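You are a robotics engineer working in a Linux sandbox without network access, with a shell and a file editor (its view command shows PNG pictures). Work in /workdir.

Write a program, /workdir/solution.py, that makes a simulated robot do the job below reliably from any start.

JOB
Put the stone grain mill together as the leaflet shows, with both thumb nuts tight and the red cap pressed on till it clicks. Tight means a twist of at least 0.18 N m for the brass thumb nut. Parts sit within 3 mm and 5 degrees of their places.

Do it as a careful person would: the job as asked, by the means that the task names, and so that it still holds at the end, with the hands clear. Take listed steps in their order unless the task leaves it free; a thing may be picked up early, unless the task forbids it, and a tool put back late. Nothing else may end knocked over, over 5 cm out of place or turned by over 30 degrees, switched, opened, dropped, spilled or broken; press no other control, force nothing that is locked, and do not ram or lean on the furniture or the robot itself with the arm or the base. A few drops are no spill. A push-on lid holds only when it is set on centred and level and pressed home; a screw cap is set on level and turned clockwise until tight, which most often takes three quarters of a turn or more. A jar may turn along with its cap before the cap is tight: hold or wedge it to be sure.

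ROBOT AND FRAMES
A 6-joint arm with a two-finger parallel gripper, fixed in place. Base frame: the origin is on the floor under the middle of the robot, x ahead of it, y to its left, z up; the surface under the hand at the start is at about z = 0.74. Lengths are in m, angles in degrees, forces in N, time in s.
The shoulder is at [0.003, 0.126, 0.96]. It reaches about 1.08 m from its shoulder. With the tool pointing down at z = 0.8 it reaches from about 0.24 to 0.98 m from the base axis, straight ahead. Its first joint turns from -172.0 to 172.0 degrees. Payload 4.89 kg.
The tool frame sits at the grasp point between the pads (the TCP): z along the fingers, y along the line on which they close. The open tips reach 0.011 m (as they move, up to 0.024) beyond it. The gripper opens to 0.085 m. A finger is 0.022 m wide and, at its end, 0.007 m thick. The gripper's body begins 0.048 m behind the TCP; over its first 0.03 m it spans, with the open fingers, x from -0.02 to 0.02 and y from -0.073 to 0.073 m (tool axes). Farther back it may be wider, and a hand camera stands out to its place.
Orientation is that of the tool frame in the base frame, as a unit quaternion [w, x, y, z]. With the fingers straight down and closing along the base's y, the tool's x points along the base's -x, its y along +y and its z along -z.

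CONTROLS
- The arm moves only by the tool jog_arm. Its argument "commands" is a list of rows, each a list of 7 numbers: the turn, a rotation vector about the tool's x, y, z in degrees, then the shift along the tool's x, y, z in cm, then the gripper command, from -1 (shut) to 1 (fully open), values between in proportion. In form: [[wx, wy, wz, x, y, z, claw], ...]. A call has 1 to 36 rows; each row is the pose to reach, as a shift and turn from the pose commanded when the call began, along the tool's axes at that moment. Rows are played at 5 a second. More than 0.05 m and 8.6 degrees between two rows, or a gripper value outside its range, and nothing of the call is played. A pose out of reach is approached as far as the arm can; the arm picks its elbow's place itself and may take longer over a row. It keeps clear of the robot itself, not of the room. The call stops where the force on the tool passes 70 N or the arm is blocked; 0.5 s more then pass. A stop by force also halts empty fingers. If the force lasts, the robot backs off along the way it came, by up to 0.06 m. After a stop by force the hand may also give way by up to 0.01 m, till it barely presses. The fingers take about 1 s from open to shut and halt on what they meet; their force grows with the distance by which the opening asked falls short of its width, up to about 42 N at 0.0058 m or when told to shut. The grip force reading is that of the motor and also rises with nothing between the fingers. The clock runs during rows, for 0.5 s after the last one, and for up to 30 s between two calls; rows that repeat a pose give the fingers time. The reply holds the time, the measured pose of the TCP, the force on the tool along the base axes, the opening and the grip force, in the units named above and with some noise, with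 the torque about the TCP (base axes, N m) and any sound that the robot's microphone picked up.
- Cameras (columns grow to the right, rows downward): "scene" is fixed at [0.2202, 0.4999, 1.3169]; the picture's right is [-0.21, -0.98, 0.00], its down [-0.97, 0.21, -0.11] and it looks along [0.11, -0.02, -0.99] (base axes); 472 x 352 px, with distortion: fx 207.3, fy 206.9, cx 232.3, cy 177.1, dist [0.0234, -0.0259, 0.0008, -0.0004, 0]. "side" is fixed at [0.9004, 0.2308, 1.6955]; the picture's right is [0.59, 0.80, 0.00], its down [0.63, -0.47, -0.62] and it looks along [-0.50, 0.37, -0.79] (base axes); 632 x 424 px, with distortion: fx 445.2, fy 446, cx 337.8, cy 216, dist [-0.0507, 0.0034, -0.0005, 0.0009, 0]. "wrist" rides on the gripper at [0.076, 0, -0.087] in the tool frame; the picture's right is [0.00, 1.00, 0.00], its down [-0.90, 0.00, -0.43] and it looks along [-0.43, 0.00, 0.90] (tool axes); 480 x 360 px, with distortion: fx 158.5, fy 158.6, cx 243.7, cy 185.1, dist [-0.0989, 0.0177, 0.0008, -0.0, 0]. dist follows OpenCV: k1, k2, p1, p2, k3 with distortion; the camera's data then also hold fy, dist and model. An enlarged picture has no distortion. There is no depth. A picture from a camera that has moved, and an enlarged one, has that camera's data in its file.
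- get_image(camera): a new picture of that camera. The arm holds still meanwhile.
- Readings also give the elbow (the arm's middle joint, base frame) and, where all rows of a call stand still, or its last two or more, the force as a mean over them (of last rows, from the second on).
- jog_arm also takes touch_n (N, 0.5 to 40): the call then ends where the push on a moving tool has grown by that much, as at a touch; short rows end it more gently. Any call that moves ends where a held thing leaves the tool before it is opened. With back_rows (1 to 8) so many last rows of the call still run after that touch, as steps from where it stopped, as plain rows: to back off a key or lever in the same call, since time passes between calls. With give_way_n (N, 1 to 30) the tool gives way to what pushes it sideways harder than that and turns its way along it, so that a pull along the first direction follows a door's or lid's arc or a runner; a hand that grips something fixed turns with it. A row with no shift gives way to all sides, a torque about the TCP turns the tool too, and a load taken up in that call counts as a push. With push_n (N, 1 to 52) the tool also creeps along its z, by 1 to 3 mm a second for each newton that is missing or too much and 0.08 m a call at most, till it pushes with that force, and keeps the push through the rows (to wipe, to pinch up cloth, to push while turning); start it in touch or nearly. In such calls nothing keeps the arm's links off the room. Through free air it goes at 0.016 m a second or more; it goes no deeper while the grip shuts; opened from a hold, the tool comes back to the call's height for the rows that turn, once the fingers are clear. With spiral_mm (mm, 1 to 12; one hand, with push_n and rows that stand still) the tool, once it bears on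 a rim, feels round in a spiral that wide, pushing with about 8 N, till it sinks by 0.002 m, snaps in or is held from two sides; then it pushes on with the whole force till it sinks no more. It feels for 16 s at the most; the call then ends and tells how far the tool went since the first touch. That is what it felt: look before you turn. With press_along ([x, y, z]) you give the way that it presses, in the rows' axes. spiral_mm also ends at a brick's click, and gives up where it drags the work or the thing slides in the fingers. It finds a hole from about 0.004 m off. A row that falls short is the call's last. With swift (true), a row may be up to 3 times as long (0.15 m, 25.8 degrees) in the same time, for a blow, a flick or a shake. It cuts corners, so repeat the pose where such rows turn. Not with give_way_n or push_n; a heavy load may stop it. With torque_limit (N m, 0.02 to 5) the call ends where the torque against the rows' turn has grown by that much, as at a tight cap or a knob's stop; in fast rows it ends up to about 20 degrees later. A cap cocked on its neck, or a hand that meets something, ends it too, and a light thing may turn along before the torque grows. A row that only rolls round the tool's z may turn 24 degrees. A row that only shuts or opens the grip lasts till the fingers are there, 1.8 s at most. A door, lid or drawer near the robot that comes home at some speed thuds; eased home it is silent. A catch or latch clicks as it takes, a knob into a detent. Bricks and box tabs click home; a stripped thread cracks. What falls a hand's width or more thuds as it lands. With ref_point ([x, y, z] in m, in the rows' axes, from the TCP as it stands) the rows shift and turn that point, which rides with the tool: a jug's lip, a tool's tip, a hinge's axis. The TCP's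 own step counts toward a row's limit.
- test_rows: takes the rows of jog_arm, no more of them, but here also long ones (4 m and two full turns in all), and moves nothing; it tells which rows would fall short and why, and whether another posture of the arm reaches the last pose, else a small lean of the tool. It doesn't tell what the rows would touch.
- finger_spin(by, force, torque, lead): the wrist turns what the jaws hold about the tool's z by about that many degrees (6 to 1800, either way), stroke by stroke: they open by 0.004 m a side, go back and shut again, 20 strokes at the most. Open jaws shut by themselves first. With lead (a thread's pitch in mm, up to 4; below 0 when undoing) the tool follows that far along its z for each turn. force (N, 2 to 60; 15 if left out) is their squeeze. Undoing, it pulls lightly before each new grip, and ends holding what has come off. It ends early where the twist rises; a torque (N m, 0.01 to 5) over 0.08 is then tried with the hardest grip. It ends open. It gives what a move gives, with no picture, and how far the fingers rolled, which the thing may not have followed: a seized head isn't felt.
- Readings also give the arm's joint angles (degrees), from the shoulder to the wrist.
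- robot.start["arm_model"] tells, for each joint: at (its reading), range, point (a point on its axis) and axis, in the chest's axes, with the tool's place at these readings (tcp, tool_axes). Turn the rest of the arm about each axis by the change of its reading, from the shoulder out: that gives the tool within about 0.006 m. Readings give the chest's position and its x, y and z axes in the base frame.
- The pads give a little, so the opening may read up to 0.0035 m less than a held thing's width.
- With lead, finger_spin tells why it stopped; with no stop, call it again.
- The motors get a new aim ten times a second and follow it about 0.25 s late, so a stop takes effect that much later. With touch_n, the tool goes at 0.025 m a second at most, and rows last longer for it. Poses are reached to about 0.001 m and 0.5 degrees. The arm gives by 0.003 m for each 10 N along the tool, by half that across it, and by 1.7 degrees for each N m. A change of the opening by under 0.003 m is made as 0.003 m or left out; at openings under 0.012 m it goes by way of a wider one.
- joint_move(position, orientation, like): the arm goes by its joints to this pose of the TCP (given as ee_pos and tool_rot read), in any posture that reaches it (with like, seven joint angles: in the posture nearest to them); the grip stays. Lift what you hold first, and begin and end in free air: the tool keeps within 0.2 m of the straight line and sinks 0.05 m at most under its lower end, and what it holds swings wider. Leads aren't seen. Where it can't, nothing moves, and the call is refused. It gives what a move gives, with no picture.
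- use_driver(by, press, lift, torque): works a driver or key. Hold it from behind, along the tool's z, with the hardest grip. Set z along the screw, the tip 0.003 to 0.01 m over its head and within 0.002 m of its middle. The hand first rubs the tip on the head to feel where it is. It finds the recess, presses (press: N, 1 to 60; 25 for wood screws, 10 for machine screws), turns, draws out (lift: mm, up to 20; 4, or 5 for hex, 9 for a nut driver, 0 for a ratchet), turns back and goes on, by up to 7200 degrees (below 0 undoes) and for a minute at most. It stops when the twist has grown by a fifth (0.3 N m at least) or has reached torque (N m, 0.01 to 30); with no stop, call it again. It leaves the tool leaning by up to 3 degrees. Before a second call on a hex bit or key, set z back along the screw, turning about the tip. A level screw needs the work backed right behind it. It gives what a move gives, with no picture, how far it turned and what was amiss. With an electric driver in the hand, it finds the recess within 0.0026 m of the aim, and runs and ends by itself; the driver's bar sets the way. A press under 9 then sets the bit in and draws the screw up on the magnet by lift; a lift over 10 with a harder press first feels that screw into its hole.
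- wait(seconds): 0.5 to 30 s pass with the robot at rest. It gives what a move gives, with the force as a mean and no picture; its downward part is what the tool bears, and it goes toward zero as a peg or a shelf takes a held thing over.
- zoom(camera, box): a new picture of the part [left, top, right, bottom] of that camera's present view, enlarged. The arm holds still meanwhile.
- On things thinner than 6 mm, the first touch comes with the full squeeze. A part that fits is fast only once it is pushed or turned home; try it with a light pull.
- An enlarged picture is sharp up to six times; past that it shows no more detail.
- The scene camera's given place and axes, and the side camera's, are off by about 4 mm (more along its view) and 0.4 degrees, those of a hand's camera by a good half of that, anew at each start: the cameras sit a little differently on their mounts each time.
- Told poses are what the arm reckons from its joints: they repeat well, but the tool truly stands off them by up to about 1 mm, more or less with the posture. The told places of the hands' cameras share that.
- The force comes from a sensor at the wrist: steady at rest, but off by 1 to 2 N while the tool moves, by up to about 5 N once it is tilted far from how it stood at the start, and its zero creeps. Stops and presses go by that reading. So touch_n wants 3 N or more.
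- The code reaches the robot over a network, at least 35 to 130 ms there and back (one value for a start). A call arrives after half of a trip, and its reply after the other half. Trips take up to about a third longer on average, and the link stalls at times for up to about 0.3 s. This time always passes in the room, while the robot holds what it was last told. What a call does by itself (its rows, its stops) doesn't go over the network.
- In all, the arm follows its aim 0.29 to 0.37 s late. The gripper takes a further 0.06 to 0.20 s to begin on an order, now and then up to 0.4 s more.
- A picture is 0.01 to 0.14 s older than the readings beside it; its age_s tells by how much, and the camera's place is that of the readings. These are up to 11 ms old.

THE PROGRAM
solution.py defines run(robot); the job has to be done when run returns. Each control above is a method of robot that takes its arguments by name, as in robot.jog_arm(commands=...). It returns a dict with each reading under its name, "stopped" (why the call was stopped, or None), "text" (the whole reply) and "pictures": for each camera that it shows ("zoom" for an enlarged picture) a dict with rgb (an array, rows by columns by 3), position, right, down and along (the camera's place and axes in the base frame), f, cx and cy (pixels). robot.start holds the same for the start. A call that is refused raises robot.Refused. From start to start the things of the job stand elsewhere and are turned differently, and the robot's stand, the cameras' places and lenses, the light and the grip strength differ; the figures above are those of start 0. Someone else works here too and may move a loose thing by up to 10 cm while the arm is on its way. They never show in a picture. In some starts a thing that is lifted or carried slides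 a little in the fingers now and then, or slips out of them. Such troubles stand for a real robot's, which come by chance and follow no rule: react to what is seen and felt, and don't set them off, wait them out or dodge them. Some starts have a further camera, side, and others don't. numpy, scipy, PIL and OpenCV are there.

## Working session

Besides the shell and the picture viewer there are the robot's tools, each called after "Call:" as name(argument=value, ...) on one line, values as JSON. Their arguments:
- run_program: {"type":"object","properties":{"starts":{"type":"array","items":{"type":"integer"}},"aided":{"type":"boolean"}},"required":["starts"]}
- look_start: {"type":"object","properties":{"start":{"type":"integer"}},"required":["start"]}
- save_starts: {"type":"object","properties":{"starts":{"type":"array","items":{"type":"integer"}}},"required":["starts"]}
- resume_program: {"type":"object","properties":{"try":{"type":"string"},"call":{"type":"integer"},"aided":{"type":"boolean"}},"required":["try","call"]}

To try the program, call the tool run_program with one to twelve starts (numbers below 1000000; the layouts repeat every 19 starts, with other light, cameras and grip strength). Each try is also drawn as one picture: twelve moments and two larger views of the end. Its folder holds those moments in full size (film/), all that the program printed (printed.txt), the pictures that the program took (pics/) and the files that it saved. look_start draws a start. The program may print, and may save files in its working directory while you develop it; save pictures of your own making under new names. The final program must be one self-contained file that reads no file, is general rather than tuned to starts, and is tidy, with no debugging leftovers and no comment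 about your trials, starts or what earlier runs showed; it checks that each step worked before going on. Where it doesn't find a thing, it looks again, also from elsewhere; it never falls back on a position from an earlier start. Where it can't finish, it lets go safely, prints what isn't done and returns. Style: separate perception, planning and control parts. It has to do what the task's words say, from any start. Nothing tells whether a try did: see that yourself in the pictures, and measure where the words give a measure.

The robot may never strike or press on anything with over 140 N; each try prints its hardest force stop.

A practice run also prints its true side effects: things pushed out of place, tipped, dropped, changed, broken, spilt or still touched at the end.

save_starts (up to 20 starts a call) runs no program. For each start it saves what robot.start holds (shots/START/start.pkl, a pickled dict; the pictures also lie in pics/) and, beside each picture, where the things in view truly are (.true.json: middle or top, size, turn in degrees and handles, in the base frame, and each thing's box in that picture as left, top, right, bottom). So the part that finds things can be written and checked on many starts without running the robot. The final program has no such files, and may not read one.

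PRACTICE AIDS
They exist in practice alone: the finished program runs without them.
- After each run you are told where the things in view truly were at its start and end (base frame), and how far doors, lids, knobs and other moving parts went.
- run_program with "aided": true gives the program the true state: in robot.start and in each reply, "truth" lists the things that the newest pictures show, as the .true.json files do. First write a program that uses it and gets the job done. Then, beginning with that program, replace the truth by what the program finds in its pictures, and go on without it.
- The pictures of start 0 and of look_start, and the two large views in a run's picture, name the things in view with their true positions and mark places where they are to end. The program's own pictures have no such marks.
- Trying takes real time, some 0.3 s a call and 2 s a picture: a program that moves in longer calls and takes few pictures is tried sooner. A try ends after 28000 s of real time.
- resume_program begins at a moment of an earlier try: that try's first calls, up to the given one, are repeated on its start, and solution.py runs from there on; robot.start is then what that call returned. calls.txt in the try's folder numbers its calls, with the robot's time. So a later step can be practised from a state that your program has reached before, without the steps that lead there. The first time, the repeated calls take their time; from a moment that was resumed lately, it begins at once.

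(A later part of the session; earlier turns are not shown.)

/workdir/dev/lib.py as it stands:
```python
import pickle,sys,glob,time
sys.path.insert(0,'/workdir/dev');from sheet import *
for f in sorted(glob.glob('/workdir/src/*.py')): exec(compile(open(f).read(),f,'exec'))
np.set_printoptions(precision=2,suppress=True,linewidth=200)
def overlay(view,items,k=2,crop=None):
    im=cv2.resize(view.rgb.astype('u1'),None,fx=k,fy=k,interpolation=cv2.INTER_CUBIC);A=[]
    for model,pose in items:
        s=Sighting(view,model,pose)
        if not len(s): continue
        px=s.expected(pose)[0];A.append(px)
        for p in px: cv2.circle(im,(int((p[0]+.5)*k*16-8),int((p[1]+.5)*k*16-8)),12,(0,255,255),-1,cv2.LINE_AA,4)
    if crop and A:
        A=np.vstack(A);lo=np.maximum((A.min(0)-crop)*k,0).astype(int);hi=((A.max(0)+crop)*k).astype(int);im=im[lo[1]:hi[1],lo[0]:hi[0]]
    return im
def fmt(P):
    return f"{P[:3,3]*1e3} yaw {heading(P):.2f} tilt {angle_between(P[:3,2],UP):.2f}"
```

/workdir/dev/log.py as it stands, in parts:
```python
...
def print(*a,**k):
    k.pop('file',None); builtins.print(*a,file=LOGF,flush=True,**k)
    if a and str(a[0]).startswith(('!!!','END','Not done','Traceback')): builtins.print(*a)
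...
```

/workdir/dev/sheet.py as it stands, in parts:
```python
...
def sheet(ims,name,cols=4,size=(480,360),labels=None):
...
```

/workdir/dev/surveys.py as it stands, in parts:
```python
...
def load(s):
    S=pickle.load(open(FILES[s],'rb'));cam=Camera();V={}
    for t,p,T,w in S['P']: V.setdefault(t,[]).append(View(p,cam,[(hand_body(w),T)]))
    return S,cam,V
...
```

View /workdir/m1.png

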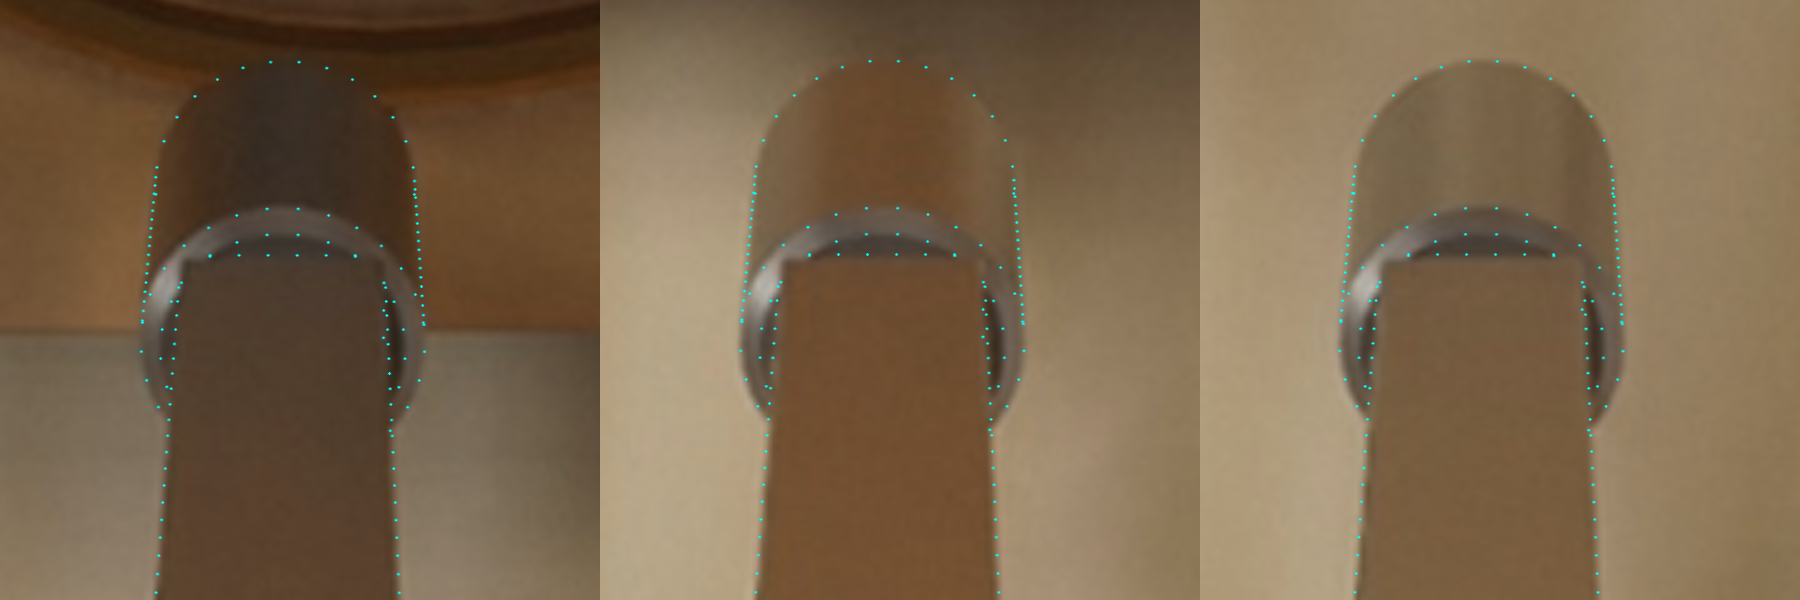

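```bash
cd /workdir; grep -h -B1 SLIDE runs/023_start*/log.txt | grep -v '^--' | paste - - | awk '{for(i=1;i<=NF;i++) if($i=="SLIDE" && $(i+1)>0.45) print}' | cut -c1-190; for s in 38:483 42:435 43:199; do echo == $s; grep -B32 -A8 "SETBACK.*#${s#*:}" runs/023_start${s%:*}/log.txt | cut -c1-170 | awk '/jog_ar/{n++; if(n>5&&n<22) next} {print}'; done
```

```text
    see flour catcher #72 e0.60 p0.34 s0.77 d[-0.45  1.17 -1.59 -0.87  0.04  0.63]	SLIDE 0.58 [-0.23  0.05  0.89  0.34 -0.82 -0.45]
    see hopper #308 e0.72 p0.85 s0.37 d[ 0.78 -0.76 -1.58 -1.57 -1.85  0.01]	SLIDE 1.07 [-0.89 -1.77  2.33 -2.76  3.95  0.46]
    see sleeve #372 e0.60 p0.57 s1.34 d[ 2.66 -0.19 -4.62  0.11  1.01  0.  ]	SLIDE 0.48 [-0.2   0.03  1.32  0.    2.52  0.02]
    see hopper #343 e0.71 p0.80 s0.37 d[ 0.51  0.73 -0.46  1.75 -3.33 -0.1 ]	SLIDE 1.42 [-1.24 -0.29 -1.82  1.87  3.62  0.41]
    see hopper #276 e0.70 p0.86 s0.37 d[ 0.44 -0.84 -0.93 -3.18 -1.57 -0.12]	SLIDE 0.75 [ 0.27 -0.23  3.87 -2.76  0.82  0.04]
    see hopper #288 e0.80 p0.74 s0.33 d[-0.3   0.22 -2.74 -0.5   0.01  0.02]	SLIDE 1.22 [ 1.33  0.97  2.83  0.88 -0.75 -0.86]
    see bridge bar #442 e0.77 p0.42 s0.65 d[-0.22 -0.   -5.52 -0.23  0.68 -0.27]	SLIDE 2.46 [ 0.08 -0.01  5.86  0.08  0.67  0.27]
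    see bed stone #139 e0.47 p0.52 s0.73 d[ 0.25  2.57 -4.18  0.85 -1.31  0.09]	SLIDE 3.38 [ 2.02  1.61  4.13 -1.53 -0.02 -0.12]
    see bed stone #206 e0.46 p0.51 s0.72 d[ 0.41  0.76 -2.47  2.4   1.12 -0.19]	SLIDE 1.30 [ 0.19  0.28  2.49 -0.97  1.12  0.93]
    see casing #389 e0.77 p0.27 s0.25 d[-0.31 -0.31  0.86 -1.3   0.36 -0.05]	SLIDE 0.67 [-1.28 -0.76 -1.6  -0.53  3.17  0.16]
    see hopper #424 e0.64 p0.78 s0.44 d[-0.53  0.08 -0.1  -2.02  3.35  0.26]	SLIDE 0.80 [-1.42  0.85  1.46  1.62  3.05  0.55]
    see flour catcher #69 e0.56 p0.54 s0.70 d[-0.08 -0.07 -0.38 -0.58 -0.42 -0.05]	SLIDE 0.54 [ 0.95  0.07 -0.13  0.68 -0.43  0.06]
    see spindle #151 e0.69 p0.88 s0.64 d[-0.03  0.05 -0.55 -0.31 -0.1   0.79]	SLIDE 0.56 [-0.15  0.13 -0.49  0.09 -1.42 -0.99]
    see runner stone #230 e0.76 p0.61 s0.55 d[-0.03 -0.94 -2.19 -3.76  0.22 -0.08]	SLIDE 0.81 [ 0.03 -0.02  1.65 -0.22  3.8   0.37]
    see hopper #298 e0.76 p0.69 s0.36 d[ 0.1  -0.87 -1.14 -2.15  0.12  0.07]	SLIDE 0.73 [ 1.18 -0.26  4.07 -2.83 -1.29  0.2 ]
== 38:483
do ['thumb nut'] #418 t=846
pick ['thumb nut'] #418 t=846
    see thumb nut #423 e0.61 p0.74 s0.76 d[-1.42  0.49 -0.85 -0.34 -0.1   0.12]
    see thumb nut #431 e0.63 p0.58 s0.73 d[ 0.81  0.17 -1.46  0.29 -0.39  0.02]
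    in hand d [ 0.18  0.16  0.08 -0.23 -0.54 -0.03] true-believed [0.71 0.19 1.39] tilt 0/0.6
  held thumb nut w 27.3 lean -0 F [-0.76 -0.45 -0.98]
    see stand #437 e0.65 p0.78 s0.34 d[ 0.23 -0.16  0.29  0.1   0.23 -0.15]
    see thumb nut #438 e0.66 p0.60 s0.73 d[ 0.93  0.03 -1.41 -0.02  0.28  0.02]
SLIDE 0.03 [ 0.01  0.03  0.02  0.08  0.13 -0.02]
    in hand d [ 0.01  0.05  0.06 -0.07  0.11 -0.  ] true-believed [0.74 0.23 1.24] tilt 1/0.1
  trim err [-0.09 -0.28  0.03] [-0.01  0.17 -0.29]
    #442 jog_ar [5] touch at[ 68.57   0.22 192.13] F=[-0.6 -0.4  0.2] T=[0.09 0.01 0.02] w=27.3 
    #444 jog_ar [5] touch at[ 68.32   0.45 192.23] F=[-0.8  0.5  0.4] T=[ 0.07 -0.03  0.02] w=27.3 
    #446 jog_ar [5] touch at[ 68.82   0.31 192.04] F=[ 0.3 -0.5  0.8] T=[0.1  0.01 0.  ] w=27.3 
    #448 jog_ar [5] touch at[ 68.8    0.14 192.04] F=[-0.3 -0.5  0.6] T=[ 0.11 -0.04 -0.02] w=27.3 
    #450 jog_ar [5] touch at[ 68.67  -0.4  191.94] F=[0.  0.3 0.4] T=[-0.01 -0.01  0.  ] w=27.3 
!!! SETBACK the thumb nut doesn't go down to its place #483
    see stand #489 e0.64 p0.78 s0.35 d[ 1.02 -0.2   0.42  0.08  0.19  0.22]
    see thumb nut #490 e0.68 p0.63 s0.71 d[ 0.94  0.02 -1.45  0.27 -0.48 -0.  ]
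SLIDE 0.11 [ 0.05  0.02  0.12 -0.36 -0.65  0.02]
    in hand d [ 0.07 -0.01  0.07 -0.1  -0.65 -0.01] true-believed [ 0.57 -0.17  1.57] tilt 0/1.0
  trim err [ 0.37 -0.6  -0.11] [0.03 0.16 0.04]
    #495 jog_ar [5] touch at[ 68.33  -0.08 191.79] F=[-0.2  0.1  0.3] T=[0.03 0.07 0.02] w=27.3 
  LOWER thumb nut gap 1.8 in stand [ 68.33  -0.08 191.79] yaw 180.0 tilt 0.2 F [-0.2  0.1  0.3]
tighten ['thumb nut', 'thumb nut'] #497 t=970
== 42:435
do ['bridge bar'] #368 t=736
pick ['bridge bar'] #368 t=736
    see bridge bar #373 e0.72 p0.64 s0.83 d[-0.28 -0.63  1.38 -0.1   0.09  0.07]
    see bridge bar #382 e0.76 p0.38 s0.65 d[-0.25  0.04  0.41  0.28 -0.16  0.  ]
    in hand d [ 0.13  0.02 -0.17 -0.07 -0.14 -0.  ] true-believed [0.45 0.34 0.77] tilt 0/0.1
  held bridge bar w 28.0 lean 0 F [-0.62  0.87 -0.41]
    see stand #388 e0.71 p0.79 s0.35 d[ 0.26  0.02 -0.55  0.02  0.14 -0.02]
    see bridge bar #389 e0.72 p0.42 s0.65 d[-0.11 -0.03  0.6  -0.21  0.08 -0.06]
SLIDE 0.12 [-0.01 -0.04 -0.35  0.42  0.1   0.06]
    in hand d [-0.05 -0.02 -0.25  0.05  0.07  0.06] true-believed [0.09 0.14 0.22] tilt 0/0.2
  trim err [-0.25 -0.67  0.22] [ 0.12  0.06 -0.2 ]
    #394 jog_ar [5] touch at[ -0.03  -0.05 176.02] F=[-0.2  0.4  0.8] T=[-0.14 -0.06  0.02] w=28.0 
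    #396 jog_ar [5] touch at[  0.16   0.54 176.22] F=[-0.5  1.4  0.5] T=[-0.22 -0.09 -0.01] w=28.0 
    #398 jog_ar [5] touch at[  0.91   0.47 176.22] F=[-0.7  1.4  0. ] T=[-0.18 -0.15  0.  ] w=28.0 
    #400 jog_ar [5] touch at[ -0.89  -0.47 176.31] F=[-0.9  0.8  0.1] T=[-0.15 -0.16  0.02] w=28.0 
    #402 jog_ar [5] touch at[  0.11  -0.34 176.22] F=[-0.5  0.9  0.3] T=[-0.12 -0.11  0.01] w=28.0 
!!! SETBACK the bridge bar doesn't go down to its place #435
    see stand #441 e0.71 p0.79 s0.36 d[ 0.12 -0.2  -0.01  0.03  0.13  0.07]
    see bridge bar #442 e0.77 p0.42 s0.65 d[-0.22 -0.   -5.52 -0.23  0.68 -0.27]
SLIDE 2.46 [ 0.08 -0.01  5.86  0.08  0.67  0.27]
    in hand d [ 0.11 -0.02  5.76  0.11  0.68  0.26] true-believed [-0.5   0.46  1.36] tilt 0/0.6
  trim err [-0.    0.12  0.11] [ 0.09  0.02 -0.04]
    #445 jog_ar [5] touch at[ -0.04   0.09 172.51] F=[-0.1  0.4  0.8] T=[-0.13 -0.04  0.  ] w=28.0 
  LOWER bridge bar gap 0.5 in stand [  0.     0.14 172.51] yaw -180.0 tilt 0.2 F [-0.1  0.4  0.8]
inspect ['bridge bar', 'bridge bar'] #447 t=868
== 43:199
    see bed stone #139 e0.47 p0.52 s0.73 d[ 0.25  2.57 -4.18  0.85 -1.31  0.09]
SLIDE 3.38 [ 2.02  1.61  4.13 -1.53 -0.02 -0.12]
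    in hand d [ 1.96  1.15  4.17 -2.08 -1.54  0.71] true-believed [-3.1  -0.92  3.09] tilt 1/2.9
  trim err [-0.87 -0.18 -0.05] [0.04 0.17 0.22]
    #144 jog_ar [5] touch at[-0.67 -0.99 73.75] F=[-0.1 -1.   0.1] T=[-0.08  0.04  0.  ] w=72.1 
    #146 jog_ar [5] touch at[-0.17 -0.5  74.55] F=[-0.6 -1.4  0.1] T=[ 0.01  0.03 -0.01] w=72.1 
    #148 jog_ar [5] touch at[-0.37 -0.89 74.15] F=[ 0.3 -0.5 -1.2] T=[0.09 0.06 0.  ] w=72.1 
    #150 jog_ar [5] touch at[-0.87 -1.09 73.85] F=[ 0.5 -0.5 -1. ] T=[-0.02  0.1   0.  ] w=72.1 
    #152 jog_ar [5] touch at[-1.47 -1.39 73.65] F=[ 0.4 -0.1 -1.3] T=[ 0.04  0.07 -0.01] w=72.1 
    #186 jog_ar [5] touch at[-0.62 -1.3  65.67] F=[-0.3 -3.3  0.5] T=[-0.09  0.11  0.02] w=72.1 
    #188 jog_ar [5] touch at[ 0.25 -1.72 65.53] F=[0.7 0.5 0.4] T=[-0.04  0.15 -0.01] w=72.1 
    #190 jog_ar [5] touch at[ 0.   -1.48 65.56] F=[ 0.1 -3.2  0.5] T=[-0.12  0.11  0.05] w=72.1 
    #192 jog_ar [5] touch at[-1.56 -1.37 65.64] F=[0.9 0.3 0.3] T=[0.   0.07 0.  ] w=72.1 
    #194 jog_ar [5] touch at[-1.65 -1.26 65.64] F=[1.  0.  0.7] T=[-0.02  0.09 -0.01] w=72.1 
    #196 jog_ar [5] touch at[-1.67 -2.59 65.73] F=[ 4.   1.  -0.6] T=[0.   0.   0.01] w=72.1 
    #198 jog_ar [5] touch at[-2.27 -2.48 65.65] F=[ 4.   0.4 -0.6] T=[ 0.    0.   -0.01] w=72.1 
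!!! SETBACK the bed stone doesn't go down to its place #199
    see stand #205 e0.70 p0.73 s0.74 d[-0.41  0.45  0.72 -0.01  0.02 -0.11]
    see bed stone #206 e0.46 p0.51 s0.72 d[ 0.41  0.76 -2.47  2.4   1.12 -0.19]
SLIDE 1.30 [ 0.19  0.28  2.49 -0.97  1.12  0.93]
    in hand d [ 0.46  0.63  2.54 -1.    1.02  0.03] true-believed [-2.91 -2.   -0.  ] tilt 2/1.7
  trim err [ 0.05  0.31 -0.07] [ 0.09  0.04 -0.09]
    #210 jog_ar [5] touch at[ 0.15  0.41 74.33] F=[0.3 0.  1. ] T=[0.01 0.06 0.01] w=72.1 
    #212 jog_ar [5] touch at[ 1.45  1.11 74.33] F=[0.3 0.3 0.6] T=[-0.05  0.08 -0.02] w=72.1 
    #214 jog_ar [5] touch at[ 0.25  0.01 74.33] F=[0.5 0.3 1.1] T=[-0.03  0.11 -0.01] w=72.1 
```

```bash
cd /workdir; cat > dev/tab.py <<'EOF'
import sys,re,glob,collections
T=collections.defaultdict(list)
for f in sorted(g for a in sys.argv[1:] for g in glob.glob(f'/workdir/runs/{a}*/log.txt')):
    L=open(f).read().split('\n');tb='';n=0;e=''
    for l in L:
        if 'in hand' in l: tb=l.split('believed')[-1] if 'believed' in l else '';n=0
        if 'touch at[' in l:n+=1
        m=re.match(r'  LOWER (.*) gap (\S+)',l)
        if m: T[m[1]].append(f"{f.split('start')[1].split('/')[0]}: n{n} g{m[2]}"+re.sub(r' +',' ',tb))
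for k,v in T.items(): print(k,' | '.join(v))
EOF
python3 dev/tab.py 023; grep -h -A1 "^inspect" runs/023_start*/log.txt | grep see | awk '{$1="";print}' | sort | cut -c1-100 | awk '{k=$1 $2; if(c[k]++<4) print}'; python3 dev/dbg.py 023_start43 131-139 206
```

```text
sleeve 38: n1 g0.6 [0.17 0.48 1.29] tilt 1/0.2 | 38: n1 g0.7 [0.78 0.59 1.38] tilt 0/0.3 | 38: n2 g1.5 [0.39 0.21 2.08] tilt 0/0.3 | 40: n0 g0.2 [-0.78 -0.77 0.72] tilt 0/0.5 | 40: n1 g0.1 [-0.25 0.11 0.4 ] tilt 0/0.1 | 41: n0 g-0.7 [ 0.56 -0.27 -0.23] tilt 0/0.3 | 41: n1 g0.0 [-0.31 -0.39 0.01] tilt 1/0.5 | 42: n1 g-0.3 [ 0.37 -1.11 0.16] tilt 0/0.6 | 42: n1 g-0.3 [0.63 0.41 0.31] tilt 0/0.5 | 43: n0 g-0.5 [ 0.19 -0.69 -0.22] tilt 1/0.6 | 43: n0 g-0.2 [-0.42 -0.93 -1.14] tilt 0/0.4 | 56: n1 g0.4 [ 0.08 -0.14 0.41] tilt 0/0.3 | 56: n0 g-0.5 [ 0.28 -0.35 0.57] tilt 0/0.2
bronze bush 38: n1 g-0.1 [ 0.03 -0.63 2.54] tilt 0/0.1 | 40: n6 g-1.2 [-0.02 0.03 0.7 ] tilt 0/0.2 | 41: n0 g-0.7 [-0.3 -0.7 -0.05] tilt 0/0.2 | 42: n1 g0.2 [-0.49 -0.56 0.47] tilt 0/0.4 | 43: n0 g-0.6 [-1. 0.15 -0.5 ] tilt 0/0.5 | 47: n1 g-0.2 [-0.85 0.12 0.42] tilt 0/0.3 | 48: n1 g-1.2 [0.33 0.1 0.09] tilt 0/0.1 | 56: n0 g-1.0 [ 0.52 -0.36 -0.11] tilt 0/0.1
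bed stone 38: n1 g-0.2 [ 0.07 -0.73 0.52] tilt 1/0.1 | 40: n1 g-0.3 [-0.43 -0.25 0.72] tilt 1/0.2 | 41: n1 g-0.3 [ 0.16 -0.82 -0.14] tilt 1/0.1 | 42: n1 g-0.4 [-0.09 0.03 0.04] tilt 1/0.3 | 43: n27 g1.0 [-2.91 -2. -0. ] tilt 2/1.7 | 47: n1 g-0.8 [-0.69 -0.41 -0.7 ] tilt 1/0.1 | 56: n1 g-0.0 [0.09 0.12 0.07] tilt 0/0.2
spindle 38: n0 g-1.9 [ 1.95 1.06 -1.39] tilt 1/0.2 | 40: n1 g-0.7 [ 0.79 0.62 -0.97] tilt 1/0.5 | 41: n1 g-0.4 [ 0.03 -0.8 -0.75] tilt 0/0.2 | 42: n1 g-0.6 [ 1.49 0.17 -0.23] tilt 1/0.2 | 43: n0 g-1.2 [ 0.85 0.5 -1.41] tilt 0/0.3 | 56: n0 g-0.3 [ 0.61 0.39 -0.44] tilt 0/0.4
white ring 38: n0 g-2.5 [ 0.77 -0.94 0.42] tilt 0/0.1 | 40: n0 g-2.8 [ 0.4 -0.69 0.23] tilt 0/0.1 | 41: n0 g-1.5 [ 0.11 0.48 -0.15] tilt 0/0.6 | 42: n0 g-2.2 [-0.05 -0.16 -0.22] tilt 0/0.3 | 43: n0 g-2.3 [ 1.08 -0.56 -0.46] tilt 0/0.1 | 56: n0 g-2.4 [ 0.46 -0.34 0.37] tilt 0/0.2
runner stone 38: n0 g-0.6 [0.55 0.56 1.21] tilt 0/0.4 | 40: n1 g-1.7 [-0.09 0.4 0.51] tilt 0/0.4 | 41: n0 g-1.6 [ 0.62 0.5 -0.53] tilt 0/0.3 | 42: n1 g-0.4 [-0.19 0.13 0.19] tilt 0/0.3 | 43: n1 g-0.5 [-0.09 0.5 0.12] tilt 0/0.1 | 56: n1 g0.5 [ 0.41 -0.15 0.73] tilt 4/3.4
casing 38: n1 g0.4 [0.15 0.74 1.16] tilt 1/0.6 | 40: n1 g0.7 [ 0.84 -0.59 -0.37] tilt 1/1.1 | 40: n1 g0.7 [ 1.49 -0.61 0.13] tilt 3/0.7 | 41: n1 g0.1 [-0.05 -0.5 -0.08] tilt 0/0.7 | 42: n1 g0.6 [ 0.07 -0.86 -0.23] tilt 1/0.6 | 43: n1 g1.1 [-0.45 0.15 0.21] tilt 2/0.9 | 56: n0 g0.2 [0.57 0.27 0.52] tilt 0/0.0
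hopper 38: n0 g-2.4 [-0.6 0.04 -0.78] tilt 1/3.9 | 40: n1 g-0.1 [0.75 1.16 0.97] tilt 0/3.6 | 41: n0 g-2.0 [ 0.11 0.05 -2.37] tilt 1/1.8 | 42: n0 g-1.4 [ 0.19 -0.44 -2.01] tilt 3/1.1 | 43: n1 g-1.5 [-0.3 -0.68 -1.38] tilt 2/1.0 | 56: n0 g-1.9 [ 0.04 -0.15 -1.92] tilt 2/1.1
bridge bar 38: n1 g0.7 [0.04 0.15 1.67] tilt 0/0.2 | 40: n1 g0.7 [-0.15 0.45 0.88] tilt 0/0.1 | 41: n1 g0.4 [ 0.64 -0.62 0.6 ] tilt 0/0.1 | 42: n1 g0.5 [-0.5 0.46 1.36] tilt 0/0.6 | 43: n1 g0.8 [-0.35 -0.57 0.19] tilt 0/0.2 | 56: n1 g-0.2 [0.46 0.06 0.09] tilt 0/0.1
thumb nut 38: n1 g1.8 [ 0.57 -0.17 1.57] tilt 0/1.0 | 38: n6 g1.8 [-0.33 -0.2 1.9 ] tilt 0/0.8 | 40: n1 g0.4 [0.78 0.55 0. ] tilt 0/0.1 | 40: n1 g1.6 [-0.51 0.52 0.37] tilt 0/0.4 | 41: n1 g0.9 [ 0.76 -0.77 -0.31] tilt 0/0.2 | 41: n1 g1.3 [ 0.31 -0.34 -1.09] tilt 0/0.2 | 42: n1 g1.1 [-0.04 0.47 -0.26] tilt 0/0.4 | 43: n1 g0.9 [-0.12 -0.28 -0.44] tilt 0/0.1 | 43: n1 g1.6 [0.83 0.63 0.33] tilt 1/0.9 | 56: n3 g1.7 [-0.04 0.2 0.57] tilt 0/0.4 | 56: n2 g1.7 [ 0.77 0.17 -0.05] tilt 1/0.5
crank 40: n0 g0.4 [0.27 0.1 0.71] tilt 0/0.3 | 41: n0 g0.1 [-0.18 -0.21 -0.51] tilt 1/0.6 | 47: n0 g-1.0 [ 0.16 0.6 -0.28] tilt 0/0.1 | 56: n1 g-0.0 [-0.28 -0.25 -0.38] tilt 87/87.3 | 56: n2 g-0.6 [ 0.88 -0.74 1.21] tilt 88/87.2 | 56: n1 g-0.8 [-0.4 0.7 0.48] tilt 0/0.4
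red cap 40: n0 g-2.4 [ 0.05 -0.14 0.93] tilt 1/0.2 | 41: n0 g-2.6 [-0.42 -0.77 0.51] tilt 1/0.4 | 56: n0 g-2.4 [ 0.64 -0.1 -0.07] tilt 1/0.3
 bed stone #129 e0.78 p0.61 s0.80 d[ 0.47 0.14 -0.61 -0.02 -0.29 -0.12]
 bed stone #130 e0.69 p0.67 s0.76 d[ 0.2 0.1 0.69 0.05 0.07 -0.28]
 bed stone #137 e0.71 p0.60 s0.79 d[ 0.12 0.49 -0.5 -0.52 0.13 0.23]
 bed stone #147 e0.69 p0.58 s0.76 d[ 1.17 -0.1 -0.96 0.27 -0.16 -0. ]
 bridge bar #381 e0.73 p0.68 s0.72 d[-0.08 -0.01 -0.23 0.18 -0.25 0.01]
 bridge bar #404 e0.79 p0.44 s0.67 d[-0.7 -0.41 -0.07 0.47 0.18 -0.01]
 bridge bar #417 e0.73 p0.57 s0.74 d[-0.43 -0.1 0.3 0.2 0.11 -0.04]
 bridge bar #445 e0.74 p0.51 s0.74 d[ 0.75 -0.03 0.49 -0.17 0.28 -0.02]
 bronze bush #100 e0.70 p0.47 s0.78 d[ 0.32 -0.33 0.06 -0.09 0.07 -0.17]
 bronze bush #101 e0.66 p0.65 s0.77 d[ 0.27 0.41 -0.85 -0.06 -0.19 -0.44]
 bronze bush #105 e0.60 p0.42 s0.77 d[ 0.49 -0.08 -0.5 0.14 0.08 0.03]
 bronze bush #116 e0.62 p0.67 s0.77 d[-0.11 0.38 -1.38 -0.2 0.07 0.07]
 casing #254 e0.76 p0.58 s0.81 d[ 0.53 0.1 -0.67 0.25 0.48 -4.66]
 casing #267 e0.78 p0.47 s0.81 d[ 1.04 0.38 -0.48 -0.17 0.09 0.33]
 casing #276 e0.76 p0.38 s0.81 d[ 0.23 -0.29 -1.21 0.2 0.88 -6.28]
 casing #287 e0.80 p0.41 s0.81 d[ 0.58 0.88 0.05 0.47 -0.28 0.78]
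 casing #321 e0.74 p0.54 s0.69 d[-0.85 -0.27 -0.03 0.47 0.52 -5.06]
 casing #402 e0.82 p0.46 s0.77 d[-0.53 0.85 0.58 -0.15 -0.09 0.3 ]
 crank #503 e0.67 p0.62 s0.87 d[ 0.1 -0.14 -1.62 0.46 1.88 -0.39]
 crank #558 e0.69 p0.64 s0.82 d[ 1.34 -0.69 -0.83 0.61 1.46 0.05]
 crank #589 e0.72 p0.55 s0.82 d[ 1.55 -0.39 -1.18 0.73 2.14 0.18]
 flour catcher #171 e0.60 p0.43 s0.23 d[ 0.13 2.97 -0.86 -0.49 -0.43 -0.39]
 flour catcher #68 e0.65 p0.23 s0.23 d[-1.24 3.15 -2.3 -1.79 -0.03 0.93]
 flour catcher #71 e0.56 p0.41 s0.23 d[-0.59 2.26 -1.92 -2.88 -2.03 1.5 ]
 flour catcher #72 e0.61 p0.41 s0.22 d[-0.69 2.09 0.23 -0.55 -0.05 0.35]
 hopper #287 e0.71 p0.78 s0.71 d[ 0.71 0.55 -3.36 -0.62 0.07 -1.11]
 hopper #300 e0.74 p0.69 s0.70 d[ 2.56 -1.28 -3.15 -1.24 -1.19 3.18]
 hopper #308 e0.74 p0.58 s0.71 d[ 1.5 -0.4 -3.08 0.23 -1.34 0.77]
 hopper #320 e0.71 p0.75 s0.65 d[ 0.38 -0.98 -3.71 -0.96 1.07 -4.47]
 hopper #352 e0.68 p0.72 s0.69 d[ 0.47 -0.41 -3.33 -0.26 -0.93 3.18]
 hopper #435 e0.70 p0.72 s0.72 d[ 0.6 -0.95 -3.67 1.99 0.55 0.88]
 runner stone #224 e0.73 p0.79 s0.85 d[-0.13 0. -1.35 0.18 0.32 0.03]
 runner stone #235 e0.77 p0.57 s0.85 d[-0.46 0.57 -0.03 0.09 -0.33 0.1 ]
 runner stone #243 e0.76 p0.61 s0.74 d[ 0.2 0.2 0.07 -0.14 -0.27 0.13]
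 runner stone #244 e0.68 p0.66 s0.88 d[ 0.14 -0.97 -1.1 -0.07 0.11 0.17]
 sleeve #321 e0.66 p0.58 s1.20 d[-0.47 0.26 -0.24 -0.29 -0.03 -0.02]
 sleeve #334 e0.69 p0.47 s1.20 d[ 0.26 0.3 0.04 -0.08 0.14 10.16]
 sleeve #343 e0.74 p0.38 s1.25 d[-0.13 -0.65 0.61 0.01 -0.13 3.8 ]
 sleeve #350 e0.67 p0.55 s1.19 d[-0.34 -0.71 1.28 0.28 0.05 0.43]
 sleeve #353 e0.79 p0.48 s1.25 d[-0.32 0.52 -0.72 0.02 0.23 0.79]
 sleeve #367 e0.82 p0.41 s1.23 d[ 0.15 -0.13 -0.49 0.15 -0. 1.56]
 sleeve #375 e0.79 p0.36 s1.27 d[-0.64 0.61 -1.28 -0.02 0.03 1.18]
 sleeve #386 e0.65 p0.67 s1.20 d[-0.55 -0.08 1.09 0.27 -0.12 1.21]
 sleeve #386 e0.67 p0.56 s1.25 d[ 0.05 -0.21 0.13 -0.21 -0.34 -4.04]
 sleeve #417 e0.65 p0.58 s1.20 d[ 0.37 -0.76 -0.47 -0.06 0.16 -1.24]
 sleeve #467 e0.67 p0.75 s1.20 d[ 0.44 0.6 -0.03 0.03 0.25 0.52]
 sleeve #498 e0.80 p0.51 s1.24 d[ 0.42 -0.49 0.18 -0.11 0.32 2.02]
 spindle #162 e0.58 p0.92 s0.74 d[ 0.21 0.57 0.24 0.51 0. -0.27]
 spindle #162 e0.61 p0.92 s0.75 d[-0.09 0.17 0.52 0.67 0.31 -2.52]
 spindle #170 e0.64 p0.92 s0.75 d[ 0.23 -0.36 0.43 0.74 -0.09 0.13]
 spindle #176 e0.54 p0.87 s0.75 d[ 0.62 -0.1 -0.03 0.4 0.13 -1.09]
 spindle #185 e0.60 p0.85 s0.74 d[-0.74 -0.32 0.43 0.16 -0.3 0.39]
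 spindle #298 e0.58 p0.87 s0.75 d[ 0.65 -0.52 0.19 0.25 0.01 0.62]
 thumb nut #427 e0.67 p0.61 s0.75 d[-0.26 0.08 -0.53 -0.67 -0.67 0.87]
 thumb nut #447 e0.70 p0.48 s0.75 d[-0.06 0.49 -0.4 0.46 0.18 -0.18]
 thumb nut #471 e0.69 p0.66 s0.75 d[-0.52 -0.25 -1.08 -0.56 0.54 -0.11]
 thumb nut #485 e0.71 p0.62 s0.75 d[-0.06 0.14 -0.05 -0.07 0.42 0.06]
 white ring #192 e0.84 p0.49 s0.78 d[-0.78 0.26 -0.22 -3.45 0.86 -0.84]
 white ring #203 e0.75 p0.49 s0.77 d[ -0.8 0.2 -1.56 -2.21 -3.16 -10.66]
 white ring #207 e0.82 p0.36 s0.77 d[-0.06 -0.13 0.02 -0.03 -2.59 -3.25]
 white ring #209 e0.83 p0.42 s0.79 d[ 0.49 0.66 0.62 -1.58 0.29 -1.75]
```

View /workdir/m1.png

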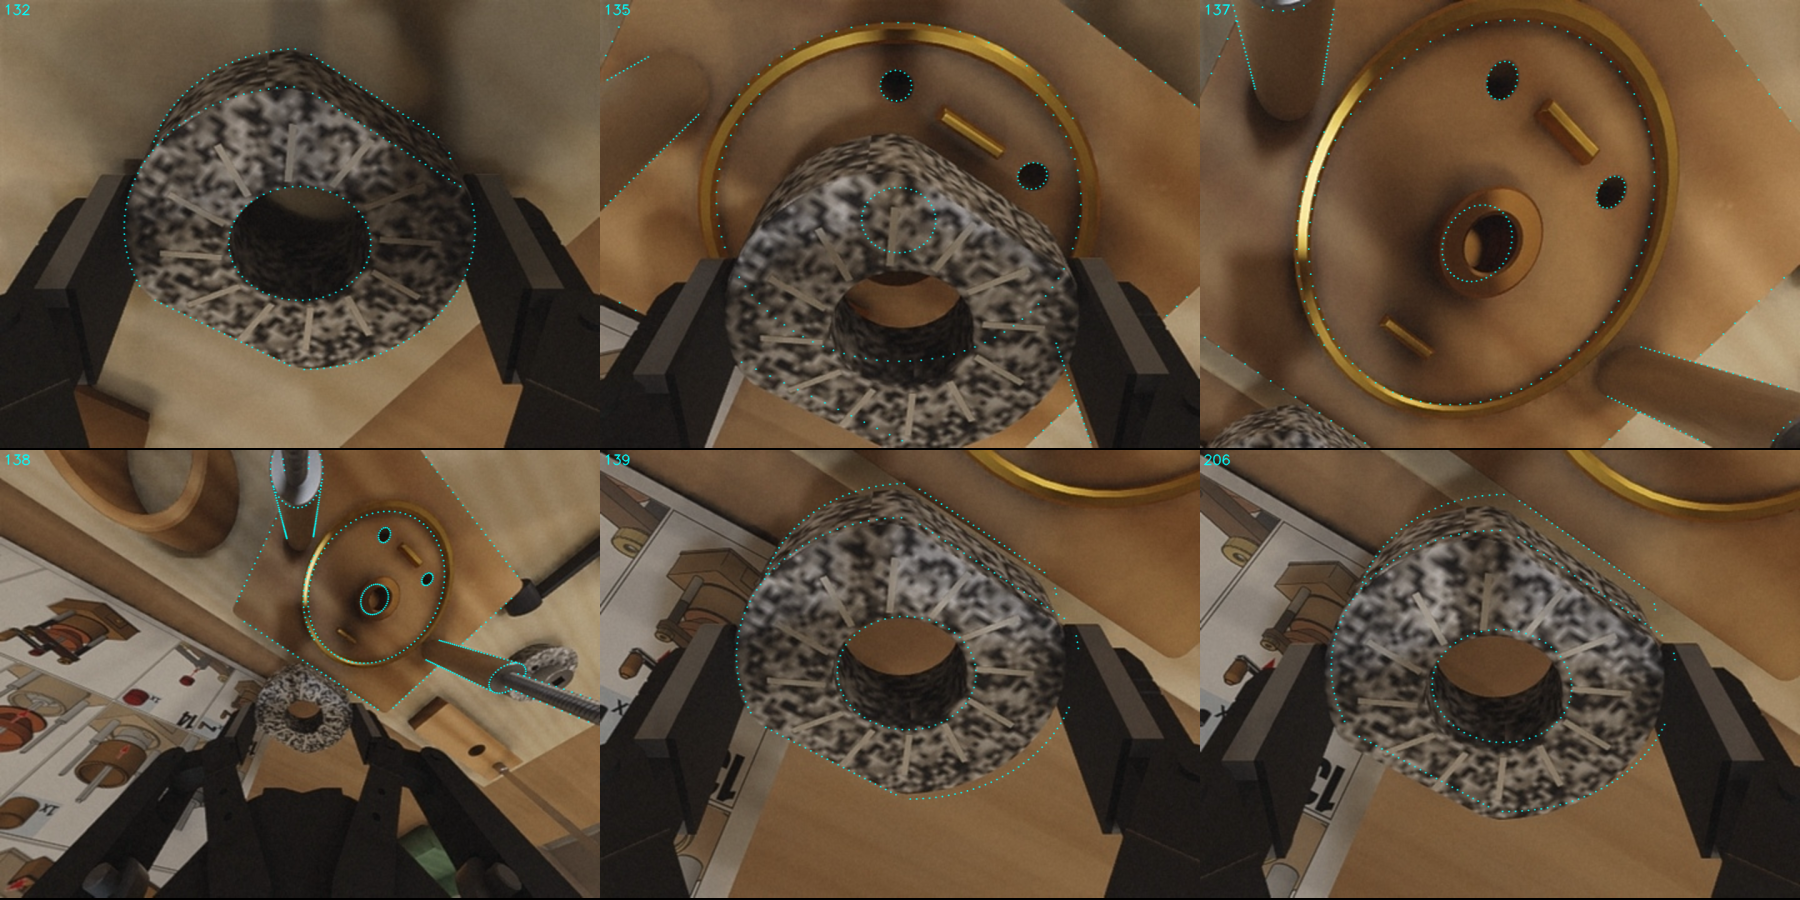

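```bash
cd /workdir; grep -h "TRUE flour\|TRUE copper\|TRUE red\|TRUE black crank" runs/023_start*/log.txt | cut -c1-90 | sort; ls runs/023_start40/film start0 start0/pics; grep -h "hopper" all_truth.txt | head -1 | cut -c1-50; ls shots | head -3; python3 -c "
import json,glob
f=glob.glob('shots/*/*wrist*.true.json')+glob.glob('shots/*/pics/*.true.json');print(f[:3]);print(json.dumps(json.load(open(f[0])))[:1500])"
```

```text
  TRUE black crank [ 45.7  -0.1 218. ] foot 181 yaw 0.0 tilt 2 | stand [0.311, 0.711, 0.85
  TRUE black crank [ 46.  -1. 217.] foot 181 yaw -1.0 tilt 2 | stand [0.33, 0.57, 0.851] 0
  TRUE black crank [ 46.6   0.6 217. ] foot 180 yaw 1.0 tilt 2 | stand [0.403, 0.68, 0.851
  TRUE copper hopper [  0.   0. 140.] foot 114 yaw 5.0 tilt 0 | stand [0.311, 0.711, 0.851
  TRUE copper hopper [  0.   1. 140.] foot 114 yaw 161.0 tilt 0 | stand [0.43, 0.57, 0.851
  TRUE copper hopper [  0.   1. 140.] foot 114 yaw 38.0 tilt 0 | stand [0.33, 0.57, 0.851]
  TRUE copper hopper [ -0.1   1.  140. ] foot 114 yaw -284.0 tilt 0 | stand [0.369, 0.494,
  TRUE copper hopper [ -0.5   1.3 140. ] foot 114 yaw 31.0 tilt 0 | stand [0.403, 0.68, 0.
  TRUE copper hopper [ -2.   -0.2 140. ] foot 114 yaw -20.0 tilt 0 | stand [0.482, 0.404, 
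  TRUE flour catcher [  0. -32.  26.] foot 8 yaw 0.0 tilt 0 | stand [0.33, 0.57, 0.851] 0.
  TRUE flour catcher [  0. -32.  26.] foot 8 yaw 0.0 tilt 0 | stand [0.43, 0.57, 0.851] 0.
  TRUE flour catcher [  0.2 -32.1  26. ] foot 8 yaw 0.0 tilt 0 | stand [0.369, 0.708, 0.85
  TRUE flour catcher [ -0.1 -32.2  26. ] foot 8 yaw -1.0 tilt 0 | stand [0.482, 0.404, 0.8
  TRUE flour catcher [ -0.3 -31.1  26. ] foot 8 yaw 0.0 tilt 0 | stand [0.484, 0.702, 0.85
  TRUE flour catcher [ -0.3 -32.1  26. ] foot 8 yaw 0.0 tilt 0 | stand [0.369, 0.494, 0.85
  TRUE flour catcher [ -0.4 -32.6  26. ] foot 8 yaw 0.0 tilt 0 | stand [0.311, 0.711, 0.85
  TRUE flour catcher [ -0.7 -32.3  26. ] foot 8 yaw 0.0 tilt 0 | stand [0.403, 0.68, 0.851
runs/023_start40/film:
00_0s.png
01_46s.png
02_114s.png
03_160s.png
04_230s.png
05_326s.png
06_506s.png
07_699s.png
08_910s.png
09_1125s.png
10_1395s.png
11_1570s.png

start0:
pics

start0/pics:
000_scene.json
000_scene.png
000_side.json
000_side.png
000_wrist.json
000_wrist.png
    copper hopper [0.691, 0.593, 0.778] [0.1, 0.09
0
1
10
['shots/3/pics/000_wrist.true.json', 'shots/3/pics/000_side.true.json', 'shots/3/pics/000_scene.true.json']
{"time_s": 0.0, "things": [{"name": "beech mill stand", "centre": [0.311, 0.711, 0.851], "size": [0.17, 0.14, 0.198], "yaw": -10.0, "tilt": 0, "foot_top_z": [0.752, 0.95], "box": [330, 72, 501, 186]}, {"name": "bronze bush", "centre": [0.445, 0.63, 0.765], "size": [0.028, 0.028, 0.026], "yaw": -144.0, "tilt": 0, "foot_top_z": [0.752, 0.778], "box": [326, 171, 338, 183]}, {"name": "flat-sided bed stone", "centre": [-0.025, 0.655, 0.762], "size": [0.072, 0.06, 0.02], "yaw": 0.0, "tilt": 0, "foot_top_z": [0.752, 0.772]}, {"name": "steel spindle", "centre": [-0.008, 0.77, 0.84], "size": [0.014, 0.014, 0.168], "yaw": 0.0, "tilt":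 0, "foot_top_z": [0.756, 0.924]}, {"name": "white spacer ring", "centre": [-0.029, 0.551, 0.756], "size": [0.025, 0.025, 0.009], "yaw": -55.0, "tilt": 0, "foot_top_z": [0.752, 0.761]}, {"name": "round runner stone", "centre": [0.09, 0.655, 0.768], "size": [0.072, 0.072, 0.032], "yaw": 0.0, "tilt": 0, "foot_top_z": [0.752, 0.784], "box": [356, -2, 403, 34]}, {"name": "beech casing", "centre": [0.495, 0.768, 0.781], "size": [0.098, 0.098, 0.058], "yaw": -9.0, "tilt": 0, "foot_top_z": [0.752, 0.81], "box": [352, 175, 399, 216]}, {"name": "copper hopper", "centre": [0.665, 0.745, 0.778], "size": [0.1, 0.098, 0.052], "yaw": 0.0, "tilt": 0, "foot_top_z": [0.752, 0.804], "box": [334, 224, 369, 256]}, {"name": "dark bridge bar", "centre": [0.59, 0.635, 0.758], "size": [0.166, 0.028, 0.012], "yaw": 0.0, "tilt": 0, "foot_top_z": [0.752, 0.764], "box": [315, 195, 33
```

View /workdir/runs/023_start40/film.png

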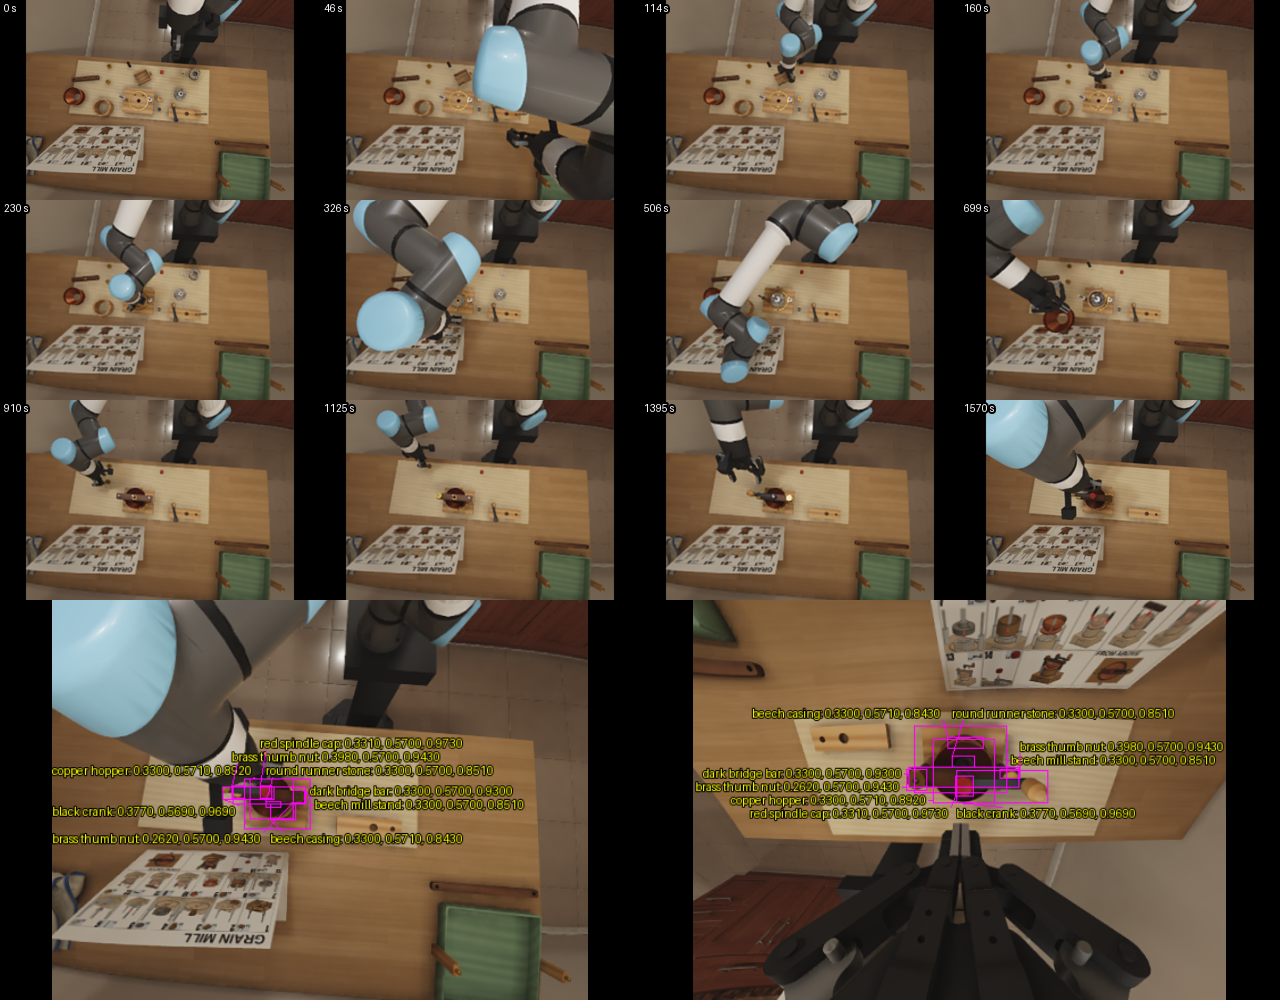

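```bash
cd /workdir; ls runs | head -30 | tr '\n' ' '; ls runs/00[1-5]*/pics | head -80 | tr '\n' ' '; ls *.png
```

```text
002_start0 003_start0 004_start0 005_start0 005_start1 005_start13 005_start2 005_start4 005_start6 006_start13 006_start2 006_start4 006_start6 007_start4 008_start0 009_start7 010_start10 010_start11 010_start7 011_start19 011_start20 011_start21 011_start22 011_start23 011_start24 011_start25 011_start27 012_start28 012_start31 012_start32 runs/002_start0/pics: 000_scene.json 000_scene.png 000_side.json 000_side.png 000_wrist.json 000_wrist.png 001_zoom.json 001_zoom.png 003_wrist.json 003_wrist.png 004_zoom.json 004_zoom.png  runs/003_start0/pics: 000_scene.json 000_scene.png 000_side.json 000_side.png 000_wrist.json 000_wrist.png 002_wrist.json 002_wrist.png 003_zoom.json 003_zoom.png 004_zoom.json 004_zoom.png 005_zoom.json 005_zoom.png 006_zoom.json 006_zoom.png 007_zoom.json 007_zoom.png 008_zoom.json 008_zoom.png 009_zoom.json 009_zoom.png 010_zoom.json 010_zoom.png 011_zoom.json 011_zoom.png  runs/004_start0/pics: 000_scene.json 000_scene.png 000_side.json 000_side.png 000_wrist.json 000_wrist.png 002_zoom.json 002_zoom.png 003_zoom.json 003_zoom.png 004_zoom.json 004_zoom.png 005_zoom.json 005_zoom.png 006_zoom.json 006_zoom.png 007_zoom.json 007_zoom.png 008_zoom.json 008_zoom.png 009_zoom.json 009_zoom.png 010_zoom.json 010_zoom.png 011_zoom.json 011_zoom.png 012_zoom.json 012_zoom.png 013_zoom.json 013_zoom.png 014_zoom.json 014_zoom.png 015_zoom.json 015_zoom.png 016_zoom.json 016_zoom.png 017_zoom.json m1.png
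m2.png
m3.png
```

```bash
cd /workdir; python3 - <<'EOF'
exec(open('dev/lib.py').read())
fs=sorted(glob.glob('runs/003_start0/pics/*_zoom.png'))+sorted(glob.glob('runs/004_start0/pics/*_zoom.png'))[:15]
sheet([cv2.imread(f)[...,::-1].copy() for f in fs],'m1.png',cols=6,size=(300,225),labels=[f[5:8]+f[-13:-9] for f in fs])
EOF
```

```text
(no output)
```

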